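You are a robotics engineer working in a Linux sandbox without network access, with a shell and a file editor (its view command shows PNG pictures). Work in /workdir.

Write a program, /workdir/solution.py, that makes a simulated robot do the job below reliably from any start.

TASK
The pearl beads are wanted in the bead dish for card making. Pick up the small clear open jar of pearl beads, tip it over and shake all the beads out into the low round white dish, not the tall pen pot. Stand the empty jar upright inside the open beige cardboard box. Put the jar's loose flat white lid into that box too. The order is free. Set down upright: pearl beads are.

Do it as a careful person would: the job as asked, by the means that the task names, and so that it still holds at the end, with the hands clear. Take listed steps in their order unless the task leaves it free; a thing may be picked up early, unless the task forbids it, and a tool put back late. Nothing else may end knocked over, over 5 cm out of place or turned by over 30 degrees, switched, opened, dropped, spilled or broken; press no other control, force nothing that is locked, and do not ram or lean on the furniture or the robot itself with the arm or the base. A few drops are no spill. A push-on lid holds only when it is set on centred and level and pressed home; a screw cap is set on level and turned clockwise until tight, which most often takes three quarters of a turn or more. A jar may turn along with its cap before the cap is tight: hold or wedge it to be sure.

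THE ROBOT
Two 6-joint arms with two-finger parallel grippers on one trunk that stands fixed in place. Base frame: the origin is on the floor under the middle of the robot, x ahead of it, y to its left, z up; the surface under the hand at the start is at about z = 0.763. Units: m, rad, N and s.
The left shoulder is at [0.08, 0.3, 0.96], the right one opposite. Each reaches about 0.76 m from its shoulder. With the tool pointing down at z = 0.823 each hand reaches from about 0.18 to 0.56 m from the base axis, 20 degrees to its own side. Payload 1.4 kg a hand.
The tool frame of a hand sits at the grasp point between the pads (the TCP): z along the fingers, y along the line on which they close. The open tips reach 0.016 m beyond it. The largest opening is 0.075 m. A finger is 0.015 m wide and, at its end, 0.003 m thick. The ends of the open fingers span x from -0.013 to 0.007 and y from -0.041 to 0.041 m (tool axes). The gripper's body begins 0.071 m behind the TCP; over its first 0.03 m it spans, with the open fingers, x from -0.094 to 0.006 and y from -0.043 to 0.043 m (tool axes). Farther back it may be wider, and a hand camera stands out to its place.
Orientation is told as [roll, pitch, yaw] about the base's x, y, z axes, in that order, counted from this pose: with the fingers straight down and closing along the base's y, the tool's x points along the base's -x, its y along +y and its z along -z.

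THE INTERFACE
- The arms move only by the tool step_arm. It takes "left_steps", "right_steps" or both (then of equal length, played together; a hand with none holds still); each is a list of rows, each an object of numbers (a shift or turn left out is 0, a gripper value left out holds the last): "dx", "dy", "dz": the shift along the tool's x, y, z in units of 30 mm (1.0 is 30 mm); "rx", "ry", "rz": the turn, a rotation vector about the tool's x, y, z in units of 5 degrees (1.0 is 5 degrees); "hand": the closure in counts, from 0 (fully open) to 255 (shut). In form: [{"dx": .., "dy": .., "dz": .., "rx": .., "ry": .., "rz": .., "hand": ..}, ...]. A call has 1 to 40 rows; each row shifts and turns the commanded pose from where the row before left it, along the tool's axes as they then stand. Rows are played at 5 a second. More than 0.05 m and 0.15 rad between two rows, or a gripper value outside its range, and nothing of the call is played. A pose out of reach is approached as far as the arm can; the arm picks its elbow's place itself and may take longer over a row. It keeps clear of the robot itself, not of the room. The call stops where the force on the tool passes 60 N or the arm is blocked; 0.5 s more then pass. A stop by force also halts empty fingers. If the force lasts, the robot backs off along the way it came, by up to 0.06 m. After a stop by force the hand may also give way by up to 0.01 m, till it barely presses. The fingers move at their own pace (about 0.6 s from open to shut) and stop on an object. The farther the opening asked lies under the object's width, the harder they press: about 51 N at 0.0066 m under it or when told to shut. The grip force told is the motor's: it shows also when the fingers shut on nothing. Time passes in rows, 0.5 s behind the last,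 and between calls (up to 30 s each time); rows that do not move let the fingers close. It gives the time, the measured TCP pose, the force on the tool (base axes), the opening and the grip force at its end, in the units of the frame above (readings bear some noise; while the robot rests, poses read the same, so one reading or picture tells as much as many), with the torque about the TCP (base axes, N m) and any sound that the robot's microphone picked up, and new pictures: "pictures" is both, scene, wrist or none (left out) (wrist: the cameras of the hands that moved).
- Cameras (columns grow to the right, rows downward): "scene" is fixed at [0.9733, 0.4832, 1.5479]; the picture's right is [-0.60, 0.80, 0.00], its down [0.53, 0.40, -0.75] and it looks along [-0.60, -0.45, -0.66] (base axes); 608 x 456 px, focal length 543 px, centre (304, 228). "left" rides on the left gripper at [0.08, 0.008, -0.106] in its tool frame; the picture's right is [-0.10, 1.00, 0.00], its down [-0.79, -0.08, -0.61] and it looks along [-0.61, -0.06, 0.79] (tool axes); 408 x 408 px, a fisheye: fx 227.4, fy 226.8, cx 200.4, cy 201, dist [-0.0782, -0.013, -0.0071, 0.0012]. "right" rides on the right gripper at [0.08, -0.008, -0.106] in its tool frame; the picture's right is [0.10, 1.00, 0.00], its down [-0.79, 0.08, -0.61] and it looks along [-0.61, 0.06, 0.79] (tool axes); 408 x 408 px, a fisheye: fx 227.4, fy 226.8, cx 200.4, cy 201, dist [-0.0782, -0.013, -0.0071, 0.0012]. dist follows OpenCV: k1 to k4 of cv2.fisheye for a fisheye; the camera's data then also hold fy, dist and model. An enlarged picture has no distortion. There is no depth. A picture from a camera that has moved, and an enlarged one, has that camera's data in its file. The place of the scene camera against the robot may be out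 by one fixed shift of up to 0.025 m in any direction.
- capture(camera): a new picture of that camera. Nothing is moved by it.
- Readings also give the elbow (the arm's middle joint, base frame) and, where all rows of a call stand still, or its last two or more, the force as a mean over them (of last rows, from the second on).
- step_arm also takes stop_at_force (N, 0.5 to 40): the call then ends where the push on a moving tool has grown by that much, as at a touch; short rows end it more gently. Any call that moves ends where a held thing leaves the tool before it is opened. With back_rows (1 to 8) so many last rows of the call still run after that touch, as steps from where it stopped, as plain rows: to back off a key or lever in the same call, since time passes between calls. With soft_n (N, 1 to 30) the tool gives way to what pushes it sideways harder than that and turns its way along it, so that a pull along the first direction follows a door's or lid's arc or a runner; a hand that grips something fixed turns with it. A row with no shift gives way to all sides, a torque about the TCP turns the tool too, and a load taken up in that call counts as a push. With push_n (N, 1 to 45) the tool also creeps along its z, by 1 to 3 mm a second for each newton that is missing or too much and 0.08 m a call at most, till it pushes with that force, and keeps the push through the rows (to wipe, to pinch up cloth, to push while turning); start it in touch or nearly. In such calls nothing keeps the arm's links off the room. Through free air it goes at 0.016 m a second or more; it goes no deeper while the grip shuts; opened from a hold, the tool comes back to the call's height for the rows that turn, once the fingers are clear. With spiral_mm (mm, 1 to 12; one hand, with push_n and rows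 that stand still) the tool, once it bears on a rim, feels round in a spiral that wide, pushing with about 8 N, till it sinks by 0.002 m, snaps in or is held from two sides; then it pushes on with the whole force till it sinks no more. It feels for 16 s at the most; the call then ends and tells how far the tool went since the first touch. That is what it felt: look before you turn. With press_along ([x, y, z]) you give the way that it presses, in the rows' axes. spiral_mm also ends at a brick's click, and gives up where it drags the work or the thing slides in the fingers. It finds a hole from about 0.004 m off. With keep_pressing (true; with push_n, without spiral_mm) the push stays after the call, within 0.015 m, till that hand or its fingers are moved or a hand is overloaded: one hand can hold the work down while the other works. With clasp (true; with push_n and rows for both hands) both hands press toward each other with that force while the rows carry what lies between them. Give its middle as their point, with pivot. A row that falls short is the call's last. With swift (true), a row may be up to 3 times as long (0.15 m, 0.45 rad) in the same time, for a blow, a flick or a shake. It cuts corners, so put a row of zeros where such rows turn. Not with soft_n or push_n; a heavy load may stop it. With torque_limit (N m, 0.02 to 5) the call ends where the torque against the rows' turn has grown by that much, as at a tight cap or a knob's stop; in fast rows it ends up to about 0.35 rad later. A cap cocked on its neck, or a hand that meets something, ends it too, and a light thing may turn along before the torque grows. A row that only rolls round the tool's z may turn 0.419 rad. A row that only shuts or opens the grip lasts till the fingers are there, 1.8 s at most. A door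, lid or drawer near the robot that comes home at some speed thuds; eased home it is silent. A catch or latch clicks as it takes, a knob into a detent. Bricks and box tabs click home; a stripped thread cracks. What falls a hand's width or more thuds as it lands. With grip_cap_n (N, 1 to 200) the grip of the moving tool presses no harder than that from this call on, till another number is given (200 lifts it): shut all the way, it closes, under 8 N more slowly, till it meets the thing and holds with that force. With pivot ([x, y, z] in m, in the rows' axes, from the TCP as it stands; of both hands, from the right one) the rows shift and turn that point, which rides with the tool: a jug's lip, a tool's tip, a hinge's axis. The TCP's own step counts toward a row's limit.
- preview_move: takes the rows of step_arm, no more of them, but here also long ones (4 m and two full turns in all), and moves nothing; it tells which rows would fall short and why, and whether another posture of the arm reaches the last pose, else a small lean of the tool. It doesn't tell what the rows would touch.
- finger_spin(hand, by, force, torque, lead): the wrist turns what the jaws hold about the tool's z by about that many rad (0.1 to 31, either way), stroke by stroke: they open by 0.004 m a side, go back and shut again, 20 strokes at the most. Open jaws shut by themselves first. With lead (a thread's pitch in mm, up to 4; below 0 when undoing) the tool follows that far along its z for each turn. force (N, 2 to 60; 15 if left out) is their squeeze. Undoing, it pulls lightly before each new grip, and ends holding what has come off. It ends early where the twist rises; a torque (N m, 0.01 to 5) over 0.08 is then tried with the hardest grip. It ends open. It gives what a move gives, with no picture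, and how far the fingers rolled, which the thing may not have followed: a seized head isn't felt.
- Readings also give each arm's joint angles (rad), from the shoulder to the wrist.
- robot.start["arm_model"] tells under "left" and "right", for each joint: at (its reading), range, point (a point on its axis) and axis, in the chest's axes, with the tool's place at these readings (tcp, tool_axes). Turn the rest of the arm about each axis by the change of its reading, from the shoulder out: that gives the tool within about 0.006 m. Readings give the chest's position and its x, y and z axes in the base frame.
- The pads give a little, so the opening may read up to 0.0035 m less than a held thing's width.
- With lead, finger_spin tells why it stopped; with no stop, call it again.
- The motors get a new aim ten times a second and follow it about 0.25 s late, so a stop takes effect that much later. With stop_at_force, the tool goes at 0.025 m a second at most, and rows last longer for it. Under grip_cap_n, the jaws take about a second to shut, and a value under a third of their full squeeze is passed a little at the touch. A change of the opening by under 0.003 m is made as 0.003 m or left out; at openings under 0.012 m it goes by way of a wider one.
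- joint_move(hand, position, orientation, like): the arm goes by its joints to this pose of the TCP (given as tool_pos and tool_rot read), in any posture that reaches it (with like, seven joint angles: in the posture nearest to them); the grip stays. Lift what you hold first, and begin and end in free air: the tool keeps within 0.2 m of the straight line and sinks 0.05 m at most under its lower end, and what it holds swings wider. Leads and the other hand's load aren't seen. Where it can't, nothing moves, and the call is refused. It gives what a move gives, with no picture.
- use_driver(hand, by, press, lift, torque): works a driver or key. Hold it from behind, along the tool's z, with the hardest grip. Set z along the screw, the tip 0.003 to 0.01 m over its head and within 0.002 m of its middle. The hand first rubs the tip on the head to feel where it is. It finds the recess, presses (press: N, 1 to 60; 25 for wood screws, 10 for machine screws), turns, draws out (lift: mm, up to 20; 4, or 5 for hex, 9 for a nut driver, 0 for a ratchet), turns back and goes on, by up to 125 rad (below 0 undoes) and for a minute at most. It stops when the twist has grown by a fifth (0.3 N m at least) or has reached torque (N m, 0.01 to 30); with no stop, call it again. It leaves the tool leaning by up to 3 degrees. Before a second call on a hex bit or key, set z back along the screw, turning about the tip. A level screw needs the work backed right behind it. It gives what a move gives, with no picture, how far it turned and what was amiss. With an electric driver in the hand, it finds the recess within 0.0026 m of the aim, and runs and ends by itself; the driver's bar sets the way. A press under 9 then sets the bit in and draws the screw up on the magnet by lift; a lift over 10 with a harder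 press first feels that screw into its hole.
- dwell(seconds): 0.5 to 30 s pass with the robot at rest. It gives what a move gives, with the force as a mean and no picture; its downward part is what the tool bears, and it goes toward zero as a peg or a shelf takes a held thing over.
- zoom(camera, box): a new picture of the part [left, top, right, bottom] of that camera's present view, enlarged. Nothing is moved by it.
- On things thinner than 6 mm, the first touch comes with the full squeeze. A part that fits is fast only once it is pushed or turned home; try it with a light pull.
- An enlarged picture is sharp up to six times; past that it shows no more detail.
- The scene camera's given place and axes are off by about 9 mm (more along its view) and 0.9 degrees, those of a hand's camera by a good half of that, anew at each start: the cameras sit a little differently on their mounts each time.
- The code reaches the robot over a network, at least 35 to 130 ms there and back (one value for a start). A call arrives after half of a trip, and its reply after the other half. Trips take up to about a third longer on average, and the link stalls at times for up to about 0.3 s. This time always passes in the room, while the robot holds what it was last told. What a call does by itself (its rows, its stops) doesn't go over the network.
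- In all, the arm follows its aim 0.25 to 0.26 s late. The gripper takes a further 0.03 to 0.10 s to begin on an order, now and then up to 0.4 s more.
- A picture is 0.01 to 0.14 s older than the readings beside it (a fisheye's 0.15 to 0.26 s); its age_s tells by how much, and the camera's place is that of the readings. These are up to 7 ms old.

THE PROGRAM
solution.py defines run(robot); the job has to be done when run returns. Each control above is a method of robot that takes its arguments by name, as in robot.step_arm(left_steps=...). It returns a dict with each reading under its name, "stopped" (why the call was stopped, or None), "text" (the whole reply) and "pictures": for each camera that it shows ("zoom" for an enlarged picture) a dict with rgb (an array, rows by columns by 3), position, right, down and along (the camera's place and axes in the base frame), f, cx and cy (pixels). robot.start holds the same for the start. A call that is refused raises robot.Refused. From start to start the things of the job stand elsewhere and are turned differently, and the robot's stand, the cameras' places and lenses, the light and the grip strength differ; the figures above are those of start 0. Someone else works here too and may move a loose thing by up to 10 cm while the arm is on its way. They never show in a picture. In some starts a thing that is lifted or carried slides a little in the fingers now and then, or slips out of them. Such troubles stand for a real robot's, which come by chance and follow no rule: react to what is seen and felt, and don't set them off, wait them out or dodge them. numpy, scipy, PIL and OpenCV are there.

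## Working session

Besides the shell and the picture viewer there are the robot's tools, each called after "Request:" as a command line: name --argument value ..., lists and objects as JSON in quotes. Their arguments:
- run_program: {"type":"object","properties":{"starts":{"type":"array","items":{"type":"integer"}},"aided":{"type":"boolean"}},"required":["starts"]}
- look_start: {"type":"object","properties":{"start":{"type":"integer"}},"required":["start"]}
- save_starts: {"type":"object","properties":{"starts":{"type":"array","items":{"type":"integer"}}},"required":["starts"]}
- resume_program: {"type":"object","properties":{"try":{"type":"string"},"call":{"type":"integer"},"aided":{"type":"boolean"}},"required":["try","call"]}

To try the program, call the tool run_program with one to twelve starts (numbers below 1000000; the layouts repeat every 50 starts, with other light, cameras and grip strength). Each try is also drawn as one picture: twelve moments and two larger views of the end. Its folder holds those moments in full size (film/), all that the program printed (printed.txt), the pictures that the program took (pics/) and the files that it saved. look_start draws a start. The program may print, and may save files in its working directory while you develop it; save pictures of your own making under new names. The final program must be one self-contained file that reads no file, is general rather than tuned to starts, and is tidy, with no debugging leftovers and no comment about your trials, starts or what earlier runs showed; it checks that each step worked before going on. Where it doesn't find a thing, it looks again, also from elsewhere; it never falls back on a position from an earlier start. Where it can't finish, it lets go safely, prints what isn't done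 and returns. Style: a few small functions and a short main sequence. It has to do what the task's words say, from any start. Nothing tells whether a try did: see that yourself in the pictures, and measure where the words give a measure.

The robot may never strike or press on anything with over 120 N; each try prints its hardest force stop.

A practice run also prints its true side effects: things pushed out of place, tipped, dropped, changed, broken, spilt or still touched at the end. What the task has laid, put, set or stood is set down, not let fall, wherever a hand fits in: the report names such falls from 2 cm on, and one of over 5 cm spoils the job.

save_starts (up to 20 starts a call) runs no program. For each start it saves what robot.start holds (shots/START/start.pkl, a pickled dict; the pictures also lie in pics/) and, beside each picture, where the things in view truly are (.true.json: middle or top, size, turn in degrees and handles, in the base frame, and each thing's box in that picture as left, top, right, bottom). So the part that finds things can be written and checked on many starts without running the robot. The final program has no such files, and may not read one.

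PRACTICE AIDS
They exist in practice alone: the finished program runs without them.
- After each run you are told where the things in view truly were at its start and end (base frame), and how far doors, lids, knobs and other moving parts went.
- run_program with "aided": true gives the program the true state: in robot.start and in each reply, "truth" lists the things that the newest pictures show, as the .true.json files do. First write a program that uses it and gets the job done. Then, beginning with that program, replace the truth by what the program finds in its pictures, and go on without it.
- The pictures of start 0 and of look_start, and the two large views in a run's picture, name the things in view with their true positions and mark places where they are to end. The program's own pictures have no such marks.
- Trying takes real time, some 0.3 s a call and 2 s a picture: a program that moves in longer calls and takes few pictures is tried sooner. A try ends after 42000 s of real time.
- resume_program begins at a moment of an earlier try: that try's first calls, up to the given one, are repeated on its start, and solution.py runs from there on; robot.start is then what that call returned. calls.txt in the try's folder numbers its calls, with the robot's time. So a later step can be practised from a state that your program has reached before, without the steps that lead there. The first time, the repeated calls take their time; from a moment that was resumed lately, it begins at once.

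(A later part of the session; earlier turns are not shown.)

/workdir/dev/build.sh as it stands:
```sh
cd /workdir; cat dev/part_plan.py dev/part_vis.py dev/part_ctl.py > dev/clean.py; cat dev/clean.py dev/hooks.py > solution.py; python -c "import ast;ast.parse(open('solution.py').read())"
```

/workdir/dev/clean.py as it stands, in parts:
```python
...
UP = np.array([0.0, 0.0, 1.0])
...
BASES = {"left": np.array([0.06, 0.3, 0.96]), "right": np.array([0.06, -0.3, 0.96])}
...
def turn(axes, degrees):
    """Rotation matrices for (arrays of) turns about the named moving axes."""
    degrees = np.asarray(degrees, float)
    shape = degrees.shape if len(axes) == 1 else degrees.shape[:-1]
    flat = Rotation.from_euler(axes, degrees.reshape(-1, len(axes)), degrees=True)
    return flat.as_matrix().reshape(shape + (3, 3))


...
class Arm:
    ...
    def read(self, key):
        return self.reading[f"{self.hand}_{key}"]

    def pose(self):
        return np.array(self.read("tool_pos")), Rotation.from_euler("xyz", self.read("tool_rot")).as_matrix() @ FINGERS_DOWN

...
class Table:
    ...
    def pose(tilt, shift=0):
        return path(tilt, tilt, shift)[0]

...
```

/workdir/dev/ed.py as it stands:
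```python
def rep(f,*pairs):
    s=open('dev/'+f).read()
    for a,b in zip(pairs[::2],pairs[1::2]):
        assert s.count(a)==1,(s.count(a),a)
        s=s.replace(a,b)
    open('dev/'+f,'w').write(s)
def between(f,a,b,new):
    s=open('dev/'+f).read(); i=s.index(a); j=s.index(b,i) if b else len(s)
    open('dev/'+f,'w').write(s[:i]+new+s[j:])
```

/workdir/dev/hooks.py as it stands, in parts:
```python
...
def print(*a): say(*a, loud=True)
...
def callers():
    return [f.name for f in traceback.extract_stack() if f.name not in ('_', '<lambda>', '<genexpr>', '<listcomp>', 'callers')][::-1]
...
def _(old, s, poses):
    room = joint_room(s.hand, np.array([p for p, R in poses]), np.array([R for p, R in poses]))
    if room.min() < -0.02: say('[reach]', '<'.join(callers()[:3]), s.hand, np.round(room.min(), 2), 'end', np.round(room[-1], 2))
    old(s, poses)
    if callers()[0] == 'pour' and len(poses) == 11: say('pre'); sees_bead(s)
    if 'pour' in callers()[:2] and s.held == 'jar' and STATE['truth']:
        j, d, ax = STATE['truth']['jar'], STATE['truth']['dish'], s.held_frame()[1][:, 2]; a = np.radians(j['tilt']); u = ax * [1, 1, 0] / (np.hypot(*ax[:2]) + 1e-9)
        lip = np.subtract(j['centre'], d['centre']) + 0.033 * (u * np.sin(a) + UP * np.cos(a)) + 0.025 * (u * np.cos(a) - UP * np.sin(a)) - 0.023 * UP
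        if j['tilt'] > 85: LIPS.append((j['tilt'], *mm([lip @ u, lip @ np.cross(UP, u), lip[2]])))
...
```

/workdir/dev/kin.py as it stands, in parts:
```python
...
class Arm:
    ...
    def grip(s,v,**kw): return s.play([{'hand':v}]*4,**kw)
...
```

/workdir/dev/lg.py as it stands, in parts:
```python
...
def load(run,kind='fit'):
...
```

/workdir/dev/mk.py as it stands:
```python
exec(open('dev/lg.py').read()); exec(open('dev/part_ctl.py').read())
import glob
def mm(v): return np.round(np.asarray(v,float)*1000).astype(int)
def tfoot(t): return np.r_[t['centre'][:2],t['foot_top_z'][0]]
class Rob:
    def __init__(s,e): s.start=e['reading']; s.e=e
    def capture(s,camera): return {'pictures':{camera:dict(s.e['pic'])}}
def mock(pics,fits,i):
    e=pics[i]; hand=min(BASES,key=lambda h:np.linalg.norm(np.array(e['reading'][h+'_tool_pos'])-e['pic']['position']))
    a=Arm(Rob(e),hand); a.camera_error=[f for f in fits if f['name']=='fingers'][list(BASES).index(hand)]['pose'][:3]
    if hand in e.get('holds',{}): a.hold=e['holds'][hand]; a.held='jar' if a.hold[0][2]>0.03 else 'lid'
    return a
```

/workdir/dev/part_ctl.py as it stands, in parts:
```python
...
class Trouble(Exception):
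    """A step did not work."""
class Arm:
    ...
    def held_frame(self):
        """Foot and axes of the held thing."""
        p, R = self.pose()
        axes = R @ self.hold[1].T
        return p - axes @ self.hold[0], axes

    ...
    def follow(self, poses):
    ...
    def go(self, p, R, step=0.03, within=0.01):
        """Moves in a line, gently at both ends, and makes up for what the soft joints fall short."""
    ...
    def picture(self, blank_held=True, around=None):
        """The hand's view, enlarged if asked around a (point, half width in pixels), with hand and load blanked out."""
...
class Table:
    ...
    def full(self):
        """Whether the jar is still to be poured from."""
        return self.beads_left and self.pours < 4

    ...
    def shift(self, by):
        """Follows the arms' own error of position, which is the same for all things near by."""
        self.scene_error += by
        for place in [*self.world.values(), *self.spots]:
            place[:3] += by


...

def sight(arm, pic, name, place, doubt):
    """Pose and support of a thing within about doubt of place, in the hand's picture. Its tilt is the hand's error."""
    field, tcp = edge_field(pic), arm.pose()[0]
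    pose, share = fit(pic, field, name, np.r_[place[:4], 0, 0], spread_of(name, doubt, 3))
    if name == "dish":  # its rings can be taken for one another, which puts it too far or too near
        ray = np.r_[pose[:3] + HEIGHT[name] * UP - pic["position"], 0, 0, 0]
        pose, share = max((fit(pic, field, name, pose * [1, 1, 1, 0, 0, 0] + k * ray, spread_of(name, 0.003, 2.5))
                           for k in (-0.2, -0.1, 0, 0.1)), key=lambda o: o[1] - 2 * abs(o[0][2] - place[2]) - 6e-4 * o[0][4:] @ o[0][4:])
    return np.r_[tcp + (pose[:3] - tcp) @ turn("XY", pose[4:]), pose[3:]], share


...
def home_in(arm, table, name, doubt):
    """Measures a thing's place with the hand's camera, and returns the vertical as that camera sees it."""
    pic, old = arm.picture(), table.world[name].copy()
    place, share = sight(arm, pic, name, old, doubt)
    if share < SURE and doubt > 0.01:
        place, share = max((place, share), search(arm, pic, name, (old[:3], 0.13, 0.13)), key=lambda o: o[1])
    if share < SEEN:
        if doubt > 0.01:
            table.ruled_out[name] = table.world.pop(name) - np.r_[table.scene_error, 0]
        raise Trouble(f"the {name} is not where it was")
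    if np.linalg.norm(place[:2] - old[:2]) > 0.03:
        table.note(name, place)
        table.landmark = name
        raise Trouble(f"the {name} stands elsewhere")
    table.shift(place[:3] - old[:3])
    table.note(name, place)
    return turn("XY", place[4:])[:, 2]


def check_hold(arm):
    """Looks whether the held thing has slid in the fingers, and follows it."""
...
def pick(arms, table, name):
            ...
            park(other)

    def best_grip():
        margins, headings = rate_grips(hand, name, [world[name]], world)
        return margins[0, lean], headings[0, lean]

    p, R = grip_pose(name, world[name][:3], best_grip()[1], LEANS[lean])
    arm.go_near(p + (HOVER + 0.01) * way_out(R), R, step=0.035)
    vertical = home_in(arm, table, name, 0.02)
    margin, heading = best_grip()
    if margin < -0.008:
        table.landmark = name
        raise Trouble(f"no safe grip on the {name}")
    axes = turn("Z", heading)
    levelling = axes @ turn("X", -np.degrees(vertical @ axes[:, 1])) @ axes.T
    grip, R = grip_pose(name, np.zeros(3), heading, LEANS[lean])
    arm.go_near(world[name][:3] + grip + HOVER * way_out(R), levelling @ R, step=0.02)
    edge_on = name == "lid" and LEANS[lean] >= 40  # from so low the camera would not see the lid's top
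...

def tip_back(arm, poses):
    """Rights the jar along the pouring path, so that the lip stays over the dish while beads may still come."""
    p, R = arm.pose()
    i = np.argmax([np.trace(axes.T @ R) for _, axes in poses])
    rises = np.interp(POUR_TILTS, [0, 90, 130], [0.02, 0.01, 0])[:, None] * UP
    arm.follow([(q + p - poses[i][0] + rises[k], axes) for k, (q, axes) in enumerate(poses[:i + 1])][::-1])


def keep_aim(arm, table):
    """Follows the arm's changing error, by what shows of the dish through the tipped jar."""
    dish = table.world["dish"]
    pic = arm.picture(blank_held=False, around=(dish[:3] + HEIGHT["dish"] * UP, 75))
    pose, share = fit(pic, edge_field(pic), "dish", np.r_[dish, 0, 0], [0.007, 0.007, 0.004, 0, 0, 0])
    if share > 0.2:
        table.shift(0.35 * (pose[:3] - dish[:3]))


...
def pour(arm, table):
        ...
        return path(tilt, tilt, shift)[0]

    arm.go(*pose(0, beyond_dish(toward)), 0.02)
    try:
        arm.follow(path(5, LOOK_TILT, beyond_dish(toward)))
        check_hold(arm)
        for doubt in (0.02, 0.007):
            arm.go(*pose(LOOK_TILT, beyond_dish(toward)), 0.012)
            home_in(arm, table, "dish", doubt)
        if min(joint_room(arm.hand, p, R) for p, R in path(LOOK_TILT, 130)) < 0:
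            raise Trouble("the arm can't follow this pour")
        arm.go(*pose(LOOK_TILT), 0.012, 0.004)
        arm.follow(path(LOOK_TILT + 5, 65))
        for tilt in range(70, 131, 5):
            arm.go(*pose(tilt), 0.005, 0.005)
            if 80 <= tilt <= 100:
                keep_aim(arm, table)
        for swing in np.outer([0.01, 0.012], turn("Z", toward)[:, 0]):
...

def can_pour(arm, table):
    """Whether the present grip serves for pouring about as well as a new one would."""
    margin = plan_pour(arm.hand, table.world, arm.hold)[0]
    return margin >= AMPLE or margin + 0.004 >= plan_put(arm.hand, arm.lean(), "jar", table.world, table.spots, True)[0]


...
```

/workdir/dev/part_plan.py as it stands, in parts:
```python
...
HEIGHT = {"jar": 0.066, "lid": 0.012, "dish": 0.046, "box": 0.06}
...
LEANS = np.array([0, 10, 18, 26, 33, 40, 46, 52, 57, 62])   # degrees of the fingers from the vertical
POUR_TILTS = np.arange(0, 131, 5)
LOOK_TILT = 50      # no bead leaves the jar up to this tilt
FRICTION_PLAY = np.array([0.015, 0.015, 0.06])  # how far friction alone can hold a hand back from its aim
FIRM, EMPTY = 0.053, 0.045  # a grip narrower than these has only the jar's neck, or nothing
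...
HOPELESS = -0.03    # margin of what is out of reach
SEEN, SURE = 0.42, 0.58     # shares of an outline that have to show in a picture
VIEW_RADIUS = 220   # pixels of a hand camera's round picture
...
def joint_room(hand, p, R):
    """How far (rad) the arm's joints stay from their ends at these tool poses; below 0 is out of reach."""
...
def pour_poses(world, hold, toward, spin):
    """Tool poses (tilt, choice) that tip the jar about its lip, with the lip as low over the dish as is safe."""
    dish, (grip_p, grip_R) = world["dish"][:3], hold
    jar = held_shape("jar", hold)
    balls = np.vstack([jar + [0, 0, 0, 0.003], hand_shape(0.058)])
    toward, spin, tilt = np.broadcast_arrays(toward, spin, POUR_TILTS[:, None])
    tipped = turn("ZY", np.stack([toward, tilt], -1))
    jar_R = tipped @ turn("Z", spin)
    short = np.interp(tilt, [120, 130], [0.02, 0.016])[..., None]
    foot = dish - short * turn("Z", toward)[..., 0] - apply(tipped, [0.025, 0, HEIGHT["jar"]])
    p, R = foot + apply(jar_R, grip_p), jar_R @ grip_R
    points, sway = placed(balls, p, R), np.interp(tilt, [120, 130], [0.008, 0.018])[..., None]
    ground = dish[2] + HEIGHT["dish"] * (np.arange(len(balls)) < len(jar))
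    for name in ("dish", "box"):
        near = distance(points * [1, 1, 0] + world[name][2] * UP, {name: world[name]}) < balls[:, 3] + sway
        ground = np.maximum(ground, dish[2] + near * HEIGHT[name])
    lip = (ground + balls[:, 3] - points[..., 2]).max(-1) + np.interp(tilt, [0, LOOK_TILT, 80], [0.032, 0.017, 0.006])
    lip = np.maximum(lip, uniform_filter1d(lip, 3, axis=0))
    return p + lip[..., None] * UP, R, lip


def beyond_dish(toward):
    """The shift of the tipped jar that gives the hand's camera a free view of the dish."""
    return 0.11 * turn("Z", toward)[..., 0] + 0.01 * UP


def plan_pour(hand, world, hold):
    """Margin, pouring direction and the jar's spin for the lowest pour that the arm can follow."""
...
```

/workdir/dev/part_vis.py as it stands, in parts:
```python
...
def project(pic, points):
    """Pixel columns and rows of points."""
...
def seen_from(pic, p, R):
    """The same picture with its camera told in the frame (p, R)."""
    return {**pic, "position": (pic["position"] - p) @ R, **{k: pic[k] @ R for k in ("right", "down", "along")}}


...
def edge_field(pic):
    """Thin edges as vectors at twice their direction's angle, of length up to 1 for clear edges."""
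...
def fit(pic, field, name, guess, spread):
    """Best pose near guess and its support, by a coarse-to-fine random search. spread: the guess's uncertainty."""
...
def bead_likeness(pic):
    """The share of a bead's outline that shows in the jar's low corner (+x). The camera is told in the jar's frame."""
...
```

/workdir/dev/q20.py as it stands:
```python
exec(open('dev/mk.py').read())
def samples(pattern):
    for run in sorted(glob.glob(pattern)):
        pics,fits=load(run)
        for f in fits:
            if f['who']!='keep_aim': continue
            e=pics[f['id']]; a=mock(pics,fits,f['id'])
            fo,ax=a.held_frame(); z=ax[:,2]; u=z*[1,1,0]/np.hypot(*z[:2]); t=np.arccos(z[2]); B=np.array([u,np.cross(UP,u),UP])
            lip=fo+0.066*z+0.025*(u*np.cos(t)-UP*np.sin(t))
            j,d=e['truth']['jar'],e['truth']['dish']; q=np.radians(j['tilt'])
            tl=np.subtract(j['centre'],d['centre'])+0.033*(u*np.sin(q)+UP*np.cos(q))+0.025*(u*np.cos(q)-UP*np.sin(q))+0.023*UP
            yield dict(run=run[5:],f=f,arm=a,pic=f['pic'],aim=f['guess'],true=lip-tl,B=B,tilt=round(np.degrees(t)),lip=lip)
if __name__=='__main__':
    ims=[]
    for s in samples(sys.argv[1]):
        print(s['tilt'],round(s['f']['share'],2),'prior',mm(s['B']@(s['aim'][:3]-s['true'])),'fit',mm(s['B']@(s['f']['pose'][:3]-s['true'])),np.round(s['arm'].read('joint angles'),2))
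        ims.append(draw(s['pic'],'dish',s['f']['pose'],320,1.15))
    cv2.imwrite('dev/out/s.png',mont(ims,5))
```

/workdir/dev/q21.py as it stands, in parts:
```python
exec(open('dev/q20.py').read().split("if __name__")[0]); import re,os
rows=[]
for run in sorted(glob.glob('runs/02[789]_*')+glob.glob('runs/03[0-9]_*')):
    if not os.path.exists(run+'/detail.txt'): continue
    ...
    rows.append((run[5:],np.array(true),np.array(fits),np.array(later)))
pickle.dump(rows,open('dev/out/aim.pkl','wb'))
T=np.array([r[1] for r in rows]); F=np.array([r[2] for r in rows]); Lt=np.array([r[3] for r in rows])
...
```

```bash
cd /workdir && cat > dev/q22.py <<'E'
exec(open('dev/q20.py').read().split("if __name__")[0]); import re,os
from multiprocessing import Pool
rows=pickle.load(open('dev/out/aim.pkl','rb'))
def job(row):
    run='runs/'+row[0]; pics,fits=load(run); S=list(samples(run))[:5]; B=S[0]['B']; o=S[0]['aim'][:3]
    D=[f for f in fits if f['name']=='dish' and f['by'][:3]==['sight','home_in','pour'] and f['id']<S[0]['f']['id']]
    tl=[]
    for G in (D[-10:-5],D[-5:]):
        z=G[0]['guess'][2]; tl.append(max(G[1:],key=lambda f:f['share']-2*abs(f['pose'][2]-z)-6e-4*f['pose'][4:]@f['pose'][4:])['pose'][4:])
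    tilt=np.mean(tl,0); out=[]
    for t0,sp in ((tilt,0),(tilt,1.5),(0*tilt,2.5),(tl[1],1.5)):
        r=[]
        for s in S:
            p,sh=fit(s['pic'],edge_field(s['pic']),'dish',np.r_[s['aim'][:4],t0],[.007,.007,.004,0,sp,sp]); c=s['arm'].pose()[0]
            r.append(B@(c+(p[:3]-c)@turn('XY',p[4:])-o)*1000)
        out.append(r)
    return B@turn('XY',tilt)[:,2]*57.3,out,np.sign(np.cross(o-BASES[S[0]['arm'].hand],B[0])[2]),np.linalg.norm((o-BASES[S[0]['arm'].hand])[:2])
R=Pool(2).map(job,rows); V=np.array([r[0] for r in R]); G=np.array([r[1] for r in R]); side=np.array([r[2] for r in R]); dist=np.array([r[3] for r in R])
T=np.array([r[1] for r in rows]); F=np.array([r[2] for r in rows]); Lt=np.array([r[3] for r in rows])
pickle.dump((V,G,side,dist,T,F,Lt),open('dev/out/aim2.pkl','wb'))
rms=lambda x: np.round(np.sqrt((x**2).mean(0)),1)
print('tilt rms',rms(V))
for m in range(4): print(m,rms(G[:,m]-T).tolist(),rms((G[:,m]-T).mean(1)))
print('plain',rms((F-T).mean(1)))
for nm,y in (('fit err across',(F-T).mean(1)[:,1]),('true100',T[:,4,1]),('115',Lt[:,0,1]),('130',Lt[:,1,1]),('130-100',Lt[:,1,1]-T[:,4,1])):
    X=np.c_[V[:,0]*side,V[:,1],side]; c=np.linalg.lstsq(X,y,rcond=None)[0]; print(nm,np.round(c,2),rms(y),rms(X@c-y))
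E
python dev/q22.py
```

```text
tilt rms [ 1.7  2.  57.2]
0 [[2.3, 4.3, 3.9], [1.7, 4.7, 4.8], [2.1, 5.2, 5.9], [2.7, 5.2, 5.5], [4.7, 5.7, 7.3]] [1.9 4.5 4.8]
1 [[2.3, 3.8, 3.2], [2.0, 4.6, 4.2], [2.1, 5.1, 5.1], [2.8, 4.9, 5.1], [3.8, 5.2, 7.6]] [1.8 3.9 4.5]
2 [[2.8, 4.4, 3.1], [2.0, 4.9, 5.0], [3.0, 5.2, 6.0], [4.2, 5.4, 6.7], [3.4, 4.5, 7.1]] [2.2 3.8 4.7]
3 [[2.8, 3.8, 3.2], [2.1, 4.6, 4.3], [2.6, 4.9, 5.0], [2.5, 4.8, 5.7], [3.6, 5.4, 7.3]] [2.1 4.  4.5]
plain [2.4 4.8 4.5]
fit err across [ 1.56 -0.9  -1.52] 4.8 3.6
true100 [-0.23  1.54  2.69] 6.0 4.9
115 [-0.66  2.2   3.47] 8.1 6.6
130 [-1.67  3.28  4.94] 10.3 7.2
130-100 [-1.44  1.74  2.25] 5.1 2.8
```

```bash
cd /workdir && cat > dev/q23.py <<'E'
import pickle,numpy as np
V,G,side,dist,T,F,Lt=pickle.load(open('dev/out/aim2.pkl','rb'))
rms=lambda x: np.round(np.sqrt((x**2).mean(0)),1)
def filt(F,g):
    est=np.zeros((len(T),3))
    for k in range(5): est+=g*(F[:,k]-est)
    return est
def reg(X,y):
    c=np.linalg.lstsq(X,y,rcond=None)[0]; h=np.diag(X@np.linalg.pinv(X)); r=(X@c-y)/(1-h); return f"{np.round(c,2)} {rms(r)} max {abs(r).max():.0f}"
for nm,E in (('plain',filt(F,0.45)),('tilt2.5',filt(G[:,2],0.45)),('prior1.5',filt(G[:,1],0.45))):
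    e=E[:,1]; print(nm,'along',reg(E[:,:1],Lt[:,0,0]))
    for X in (np.c_[e],np.c_[e,side],np.c_[e,side,V[:,1]],np.c_[e,side,V[:,1],V[:,0]*side]):
        print('  ',reg(X,T[:,4,1]),'|',reg(X,Lt[:,0,1]),'|',reg(X,Lt[:,1,1]))
print((side>0).sum())
E
python dev/q23.py
```

```text
plain along [1.43] 3.8 max 8
   [0.61] 4.8 max 12 | [0.74] 6.9 max 16 | [0.75] 9.4 max 23
   [0.58 0.97] 4.8 max 11 | [0.72 0.96] 7.1 max 17 | [0.71 1.21] 9.7 max 26
   [0.55 1.84 1.45] 3.9 max 10 | [0.67 2.24 2.13] 5.7 max 14 | [0.64 3.22 3.33] 7.2 max 15
   [ 0.64  2.28  1.31 -1.08] 3.7 max 11 | [ 0.82  2.94  1.91 -1.73] 5.2 max 16 | [ 0.89  4.37  2.97 -2.83] 5.8 max 15
tilt2.5 along [1.52] 4.0 max 12
   [0.74] 3.7 max 10 | [0.93] 5.6 max 14 | [1.06] 8.0 max 17
   [ 0.75 -0.09] 3.9 max 10 | [ 0.96 -0.42] 5.9 max 15 | [ 1.08 -0.46] 8.3 max 18
   [0.66 0.69 1.  ] 3.4 max 9 | [0.83 0.79 1.57] 5.1 max 13 | [0.85 1.67 2.74] 6.4 max 12
   [ 0.69  0.95  0.9  -0.66] 3.3 max 9 | [ 0.88  1.26  1.39 -1.2 ] 4.8 max 13 | [ 0.95  2.54  2.4  -2.26] 5.3 max 13
prior1.5 along [1.37] 3.2 max 11
   [0.73] 3.7 max 10 | [0.94] 5.4 max 14 | [1.12] 7.4 max 15
   [0.71 0.7 ] 3.7 max 9 | [0.92 0.57] 5.6 max 14 | [1.1  0.57] 7.6 max 16
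   [0.64 1.06 0.46] 3.7 max 9 | [0.78 1.28 0.91] 5.4 max 12 | [0.79 2.21 2.1 ] 6.8 max 14
   [ 0.7   1.36  0.26 -0.85] 3.6 max 9 | [ 0.89  1.78  0.58 -1.44] 5.1 max 13 | [ 0.96  3.1   1.52 -2.53] 5.6 max 13
16
```

```bash
cd /workdir && cat > dev/tmp.py <<'E'
exec(open('dev/ed.py').read())
rep('part_ctl.py',
'''def sight(arm, pic, name, place, doubt):
    """Pose and support of a thing within about doubt of place, in the hand's picture. Its tilt is the hand's error."""
    field, tcp = edge_field(pic), arm.pose()[0]
''','''def levelled(arm, pose):
    """Things stand level, so the tilt seen in a pose is the hand's own error: takes it out of the place."""
    tcp = arm.pose()[0]
    return np.r_[tcp + (pose[:3] - tcp) @ turn("XY", pose[4:]), pose[3:]]


def sight(arm, pic, name, place, doubt):
    """Pose and support of a thing within about doubt of place, in the hand's picture."""
    field = edge_field(pic)
''',
'''    return np.r_[tcp + (pose[:3] - tcp) @ turn("XY", pose[4:]), pose[3:]], share
''','''    return levelled(arm, pose), share
''',
'''and returns the vertical as that camera sees it."""''','''and returns the tilt that it seems to have."""''',
'''    return turn("XY", place[4:])[:, 2]
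''','''    return place[4:]
''',
'''    vertical = home_in(arm, table, name, 0.02)
''','''    vertical = turn("XY", home_in(arm, table, name, 0.02))[:, 2]
''',
'def keep_aim(arm, table):','def keep_aim(arm, table, seeming_tilt):',
'''np.r_[dish, 0, 0], [0.007, 0.007, 0.004, 0, 0, 0])''','''np.r_[dish, seeming_tilt], [0.007, 0.007, 0.004, 0, 1.5, 1.5])''',
'''table.shift(0.35 * (pose[:3] - dish[:3]))''','''table.shift((levelled(arm, pose)[:3] - dish[:3]) * [0.45, 0.45, 0.2])''',
'''            home_in(arm, table, "dish", doubt)
''','''            seeming_tilt = home_in(arm, table, "dish", doubt)
''',
'''                keep_aim(arm, table)
''','''                keep_aim(arm, table, seeming_tilt)
''')
E
python dev/tmp.py && bash dev/build.sh
cat > dev/q24.py <<'E'
# what does the through-jar fit give when the dish is not where it is thought to be?
exec(open('dev/q20.py').read().split("if __name__")[0])
rng=np.random.default_rng(1); a=[];b=[]
for s in samples('runs/02[789]_*'):
    if s['tilt']>82: continue
    fld=edge_field(s['pic']); a.append(fit(s['pic'],fld,'dish',s['aim'],[.007,.007,.004,0,1.5,1.5])[1])
    for k in range(2):
        d=turn('Z',rng.uniform(0,360))[:,0]*rng.uniform(.04,.08)
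        pic=dict(s['pic']); p0=np.array(project(pic,s['aim'][:3]+0.04*UP)); p1=np.array(project(pic,s['aim'][:3]+0.04*UP+d))
        f2=cv2.warpAffine(fld,np.float32([[1,0,(p1-p0)[0]],[0,1,(p1-p0)[1]]]),(408,408))*pic['free'][...,None]
        b.append(fit(pic,f2,'dish',s['aim'],[.007,.007,.004,0,1.5,1.5])[1])
print(np.round(np.sort(a),2)); print(np.round(np.sort(b)[-20:],2))
E
python dev/q24.py
```

```text
[0.29 0.31 0.32 0.34 0.35 0.36 0.36 0.39 0.39 0.39 0.39 0.39 0.4  0.4  0.4  0.41 0.41 0.42 0.42 0.42 0.42 0.42 0.42 0.42 0.43 0.43 0.44 0.44 0.45 0.45 0.46 0.46 0.46 0.46 0.47 0.48]
[0.18 0.18 0.18 0.19 0.19 0.19 0.19 0.19 0.19 0.2  0.2  0.2  0.21 0.22 0.23 0.23 0.24 0.25 0.25 0.27]
```

```bash
cd /workdir && cat > dev/tmp.py <<'E'
exec(open('dev/ed.py').read())
between('part_ctl.py','def tip_back','def can_pour',
'''class PourPath:
    """The poses of one pour, which follow what is learnt of the dish's place and of the grip."""

    def __init__(self, arm, table):
        self.arm, self.table = arm, table
        _, self.toward, self.spin = plan_pour(arm.hand, table.world, arm.hold)

    def between(self, first, last, shift=0):
        p, R, _ = pour_poses(self.table.world, self.arm.hold, self.toward, self.spin)
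        step = 1 if last >= first else -1
        return [(p[i, 0] + shift, R[i, 0]) for i in range(first // 5, last // 5 + step, step)]

    def at(self, tilt, shift=0):
        return self.between(tilt, tilt, shift)[0]


def take_aim(arm, table, path):
    """Tips the jar part way beside the dish and measures the dish from there; returns the tilt that it seems to have."""
    beside = beyond_dish(path.toward)
    arm.follow(path.between(5, LOOK_TILT, beside))
    check_hold(arm)
    for doubt in (0.02, 0.007):
        arm.go(*path.at(LOOK_TILT, beside), 0.012)
        seeming_tilt = home_in(arm, table, "dish", doubt)
    if min(joint_room(arm.hand, p, R) for p, R in path.between(LOOK_TILT, FULL_TILT)) < 0:
        raise Trouble("the arm can't follow this pour")
    return seeming_tilt


def tip_over(arm, table, path, seeming_tilt):
    """Tips the jar slowly, and keeps its lip over the dish by what shows of that through the jar."""
    arm.go(*path.at(LOOK_TILT), 0.012, 0.004)
    arm.follow(path.between(LOOK_TILT + 5, 65))
    for tilt in range(70, FULL_TILT + 1, 5):
        arm.go(*path.at(tilt), 0.005, 0.005)
        if 80 <= tilt <= 100:
            dish = table.world["dish"]
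            pic = arm.picture(blank_held=False, around=(dish[:3] + HEIGHT["dish"] * UP, 75))
            pose, share = fit(pic, edge_field(pic), "dish", np.r_[dish, seeming_tilt], [0.007, 0.007, 0.004, 0, 1.5, 1.5])
            if share > GLIMPSED:
                table.shift((levelled(arm, pose)[:3] - dish[:3]) * [0.45, 0.45, 0.2])
            elif tilt == 80:
                raise Trouble("the dish is not under the jar")


def sees_bead(arm):
    """Whether a bead lies in the low corner of the tipped jar."""
    foot, axes = arm.held_frame()
    axes = axes @ turn("Z", np.degrees(np.arctan2(-axes[2, 1], -axes[2, 0])))
    pic = arm.picture(blank_held=False, around=(foot + axes @ [0.02, 0, 0.008], 55))
    return bead_likeness(seen_from(pic, foot, axes)) > 0.38


def shake_out(arm, path):
    """Shakes the tipped jar, then rocks it to give the last beads a run over its shoulder; true if it is then empty."""
    for swing in np.outer([0.01, 0.012], turn("Z", path.toward)[:, 0]):
        arm.follow([path.at(FULL_TILT, swing), path.at(FULL_TILT, -swing)] * 3 + [path.at(FULL_TILT)])
    higher = 0.005 * UP
    arm.follow(path.between(FULL_TILT - 5, 75, higher))
    for rest in (75, 80, 70):
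        for _ in range(2):
            arm.follow(path.between(90, 120, higher)[::3])
            arm.follow(path.between(115, rest, higher))
        check_hold(arm)
        if not sees_bead(arm):
            return True
    return False


def tip_back(arm, path):
    """Rights the jar along the pouring path, so that the lip stays over the dish while beads may still come."""
    (p, R), poses = arm.pose(), path.between(0, FULL_TILT)
    i = np.argmax([np.trace(axes.T @ R) for _, axes in poses])
    rises = np.interp(POUR_TILTS, [0, 90, FULL_TILT], [0.02, 0.01, 0])[:, None] * UP
    arm.follow([(q + p - poses[i][0] + rises[k], axes) for k, (q, axes) in enumerate(poses[:i + 1])][::-1])


def pour(arm, table):
    """Empties the held jar into the dish."""
    path = PourPath(arm, table)
    arm.go(*path.at(0, beyond_dish(path.toward)), 0.02)
    try:
        tip_over(arm, table, path, take_aim(arm, table, path))
        table.beads_left = not shake_out(arm, path)
        table.pours += 1
    finally:
        if arm.read("grip_width") > EMPTY:
            tip_back(arm, path)


''')
rep('part_ctl.py','self.pours < 4','self.pours < 3')
rep('part_plan.py',
'''POUR_TILTS = np.arange(0, 131, 5)
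LOOK_TILT = 50      # no bead leaves the jar up to this tilt
''','''LOOK_TILT, FULL_TILT = 50, 130  # degrees; no bead leaves the jar up to the first
POUR_TILTS = np.arange(0, FULL_TILT + 1, 5)
''',
'SEEN, SURE = 0.42, 0.58     # shares','GLIMPSED, SEEN, SURE = 0.22, 0.42, 0.58  # shares',
'np.interp(tilt, [120, 130], [0.02, 0.016])','np.interp(tilt, [120, FULL_TILT], [0.02, 0.016])',
'np.interp(tilt, [120, 130], [0.008, 0.018])','np.interp(tilt, [120, FULL_TILT], [0.008, 0.018])')
rep('hooks.py',"callers()[0] == 'pour' and len(poses) == 11","callers()[0] == 'shake_out' and len(poses) == 11",
"if 'pour' in callers()[:2] and s.held","if 'tip_over' in callers()[:2] and s.held")
rep('q20.py',"'keep_aim'","'tip_over'")
E
python dev/tmp.py && bash dev/build.sh
```

```text
(no output)
```

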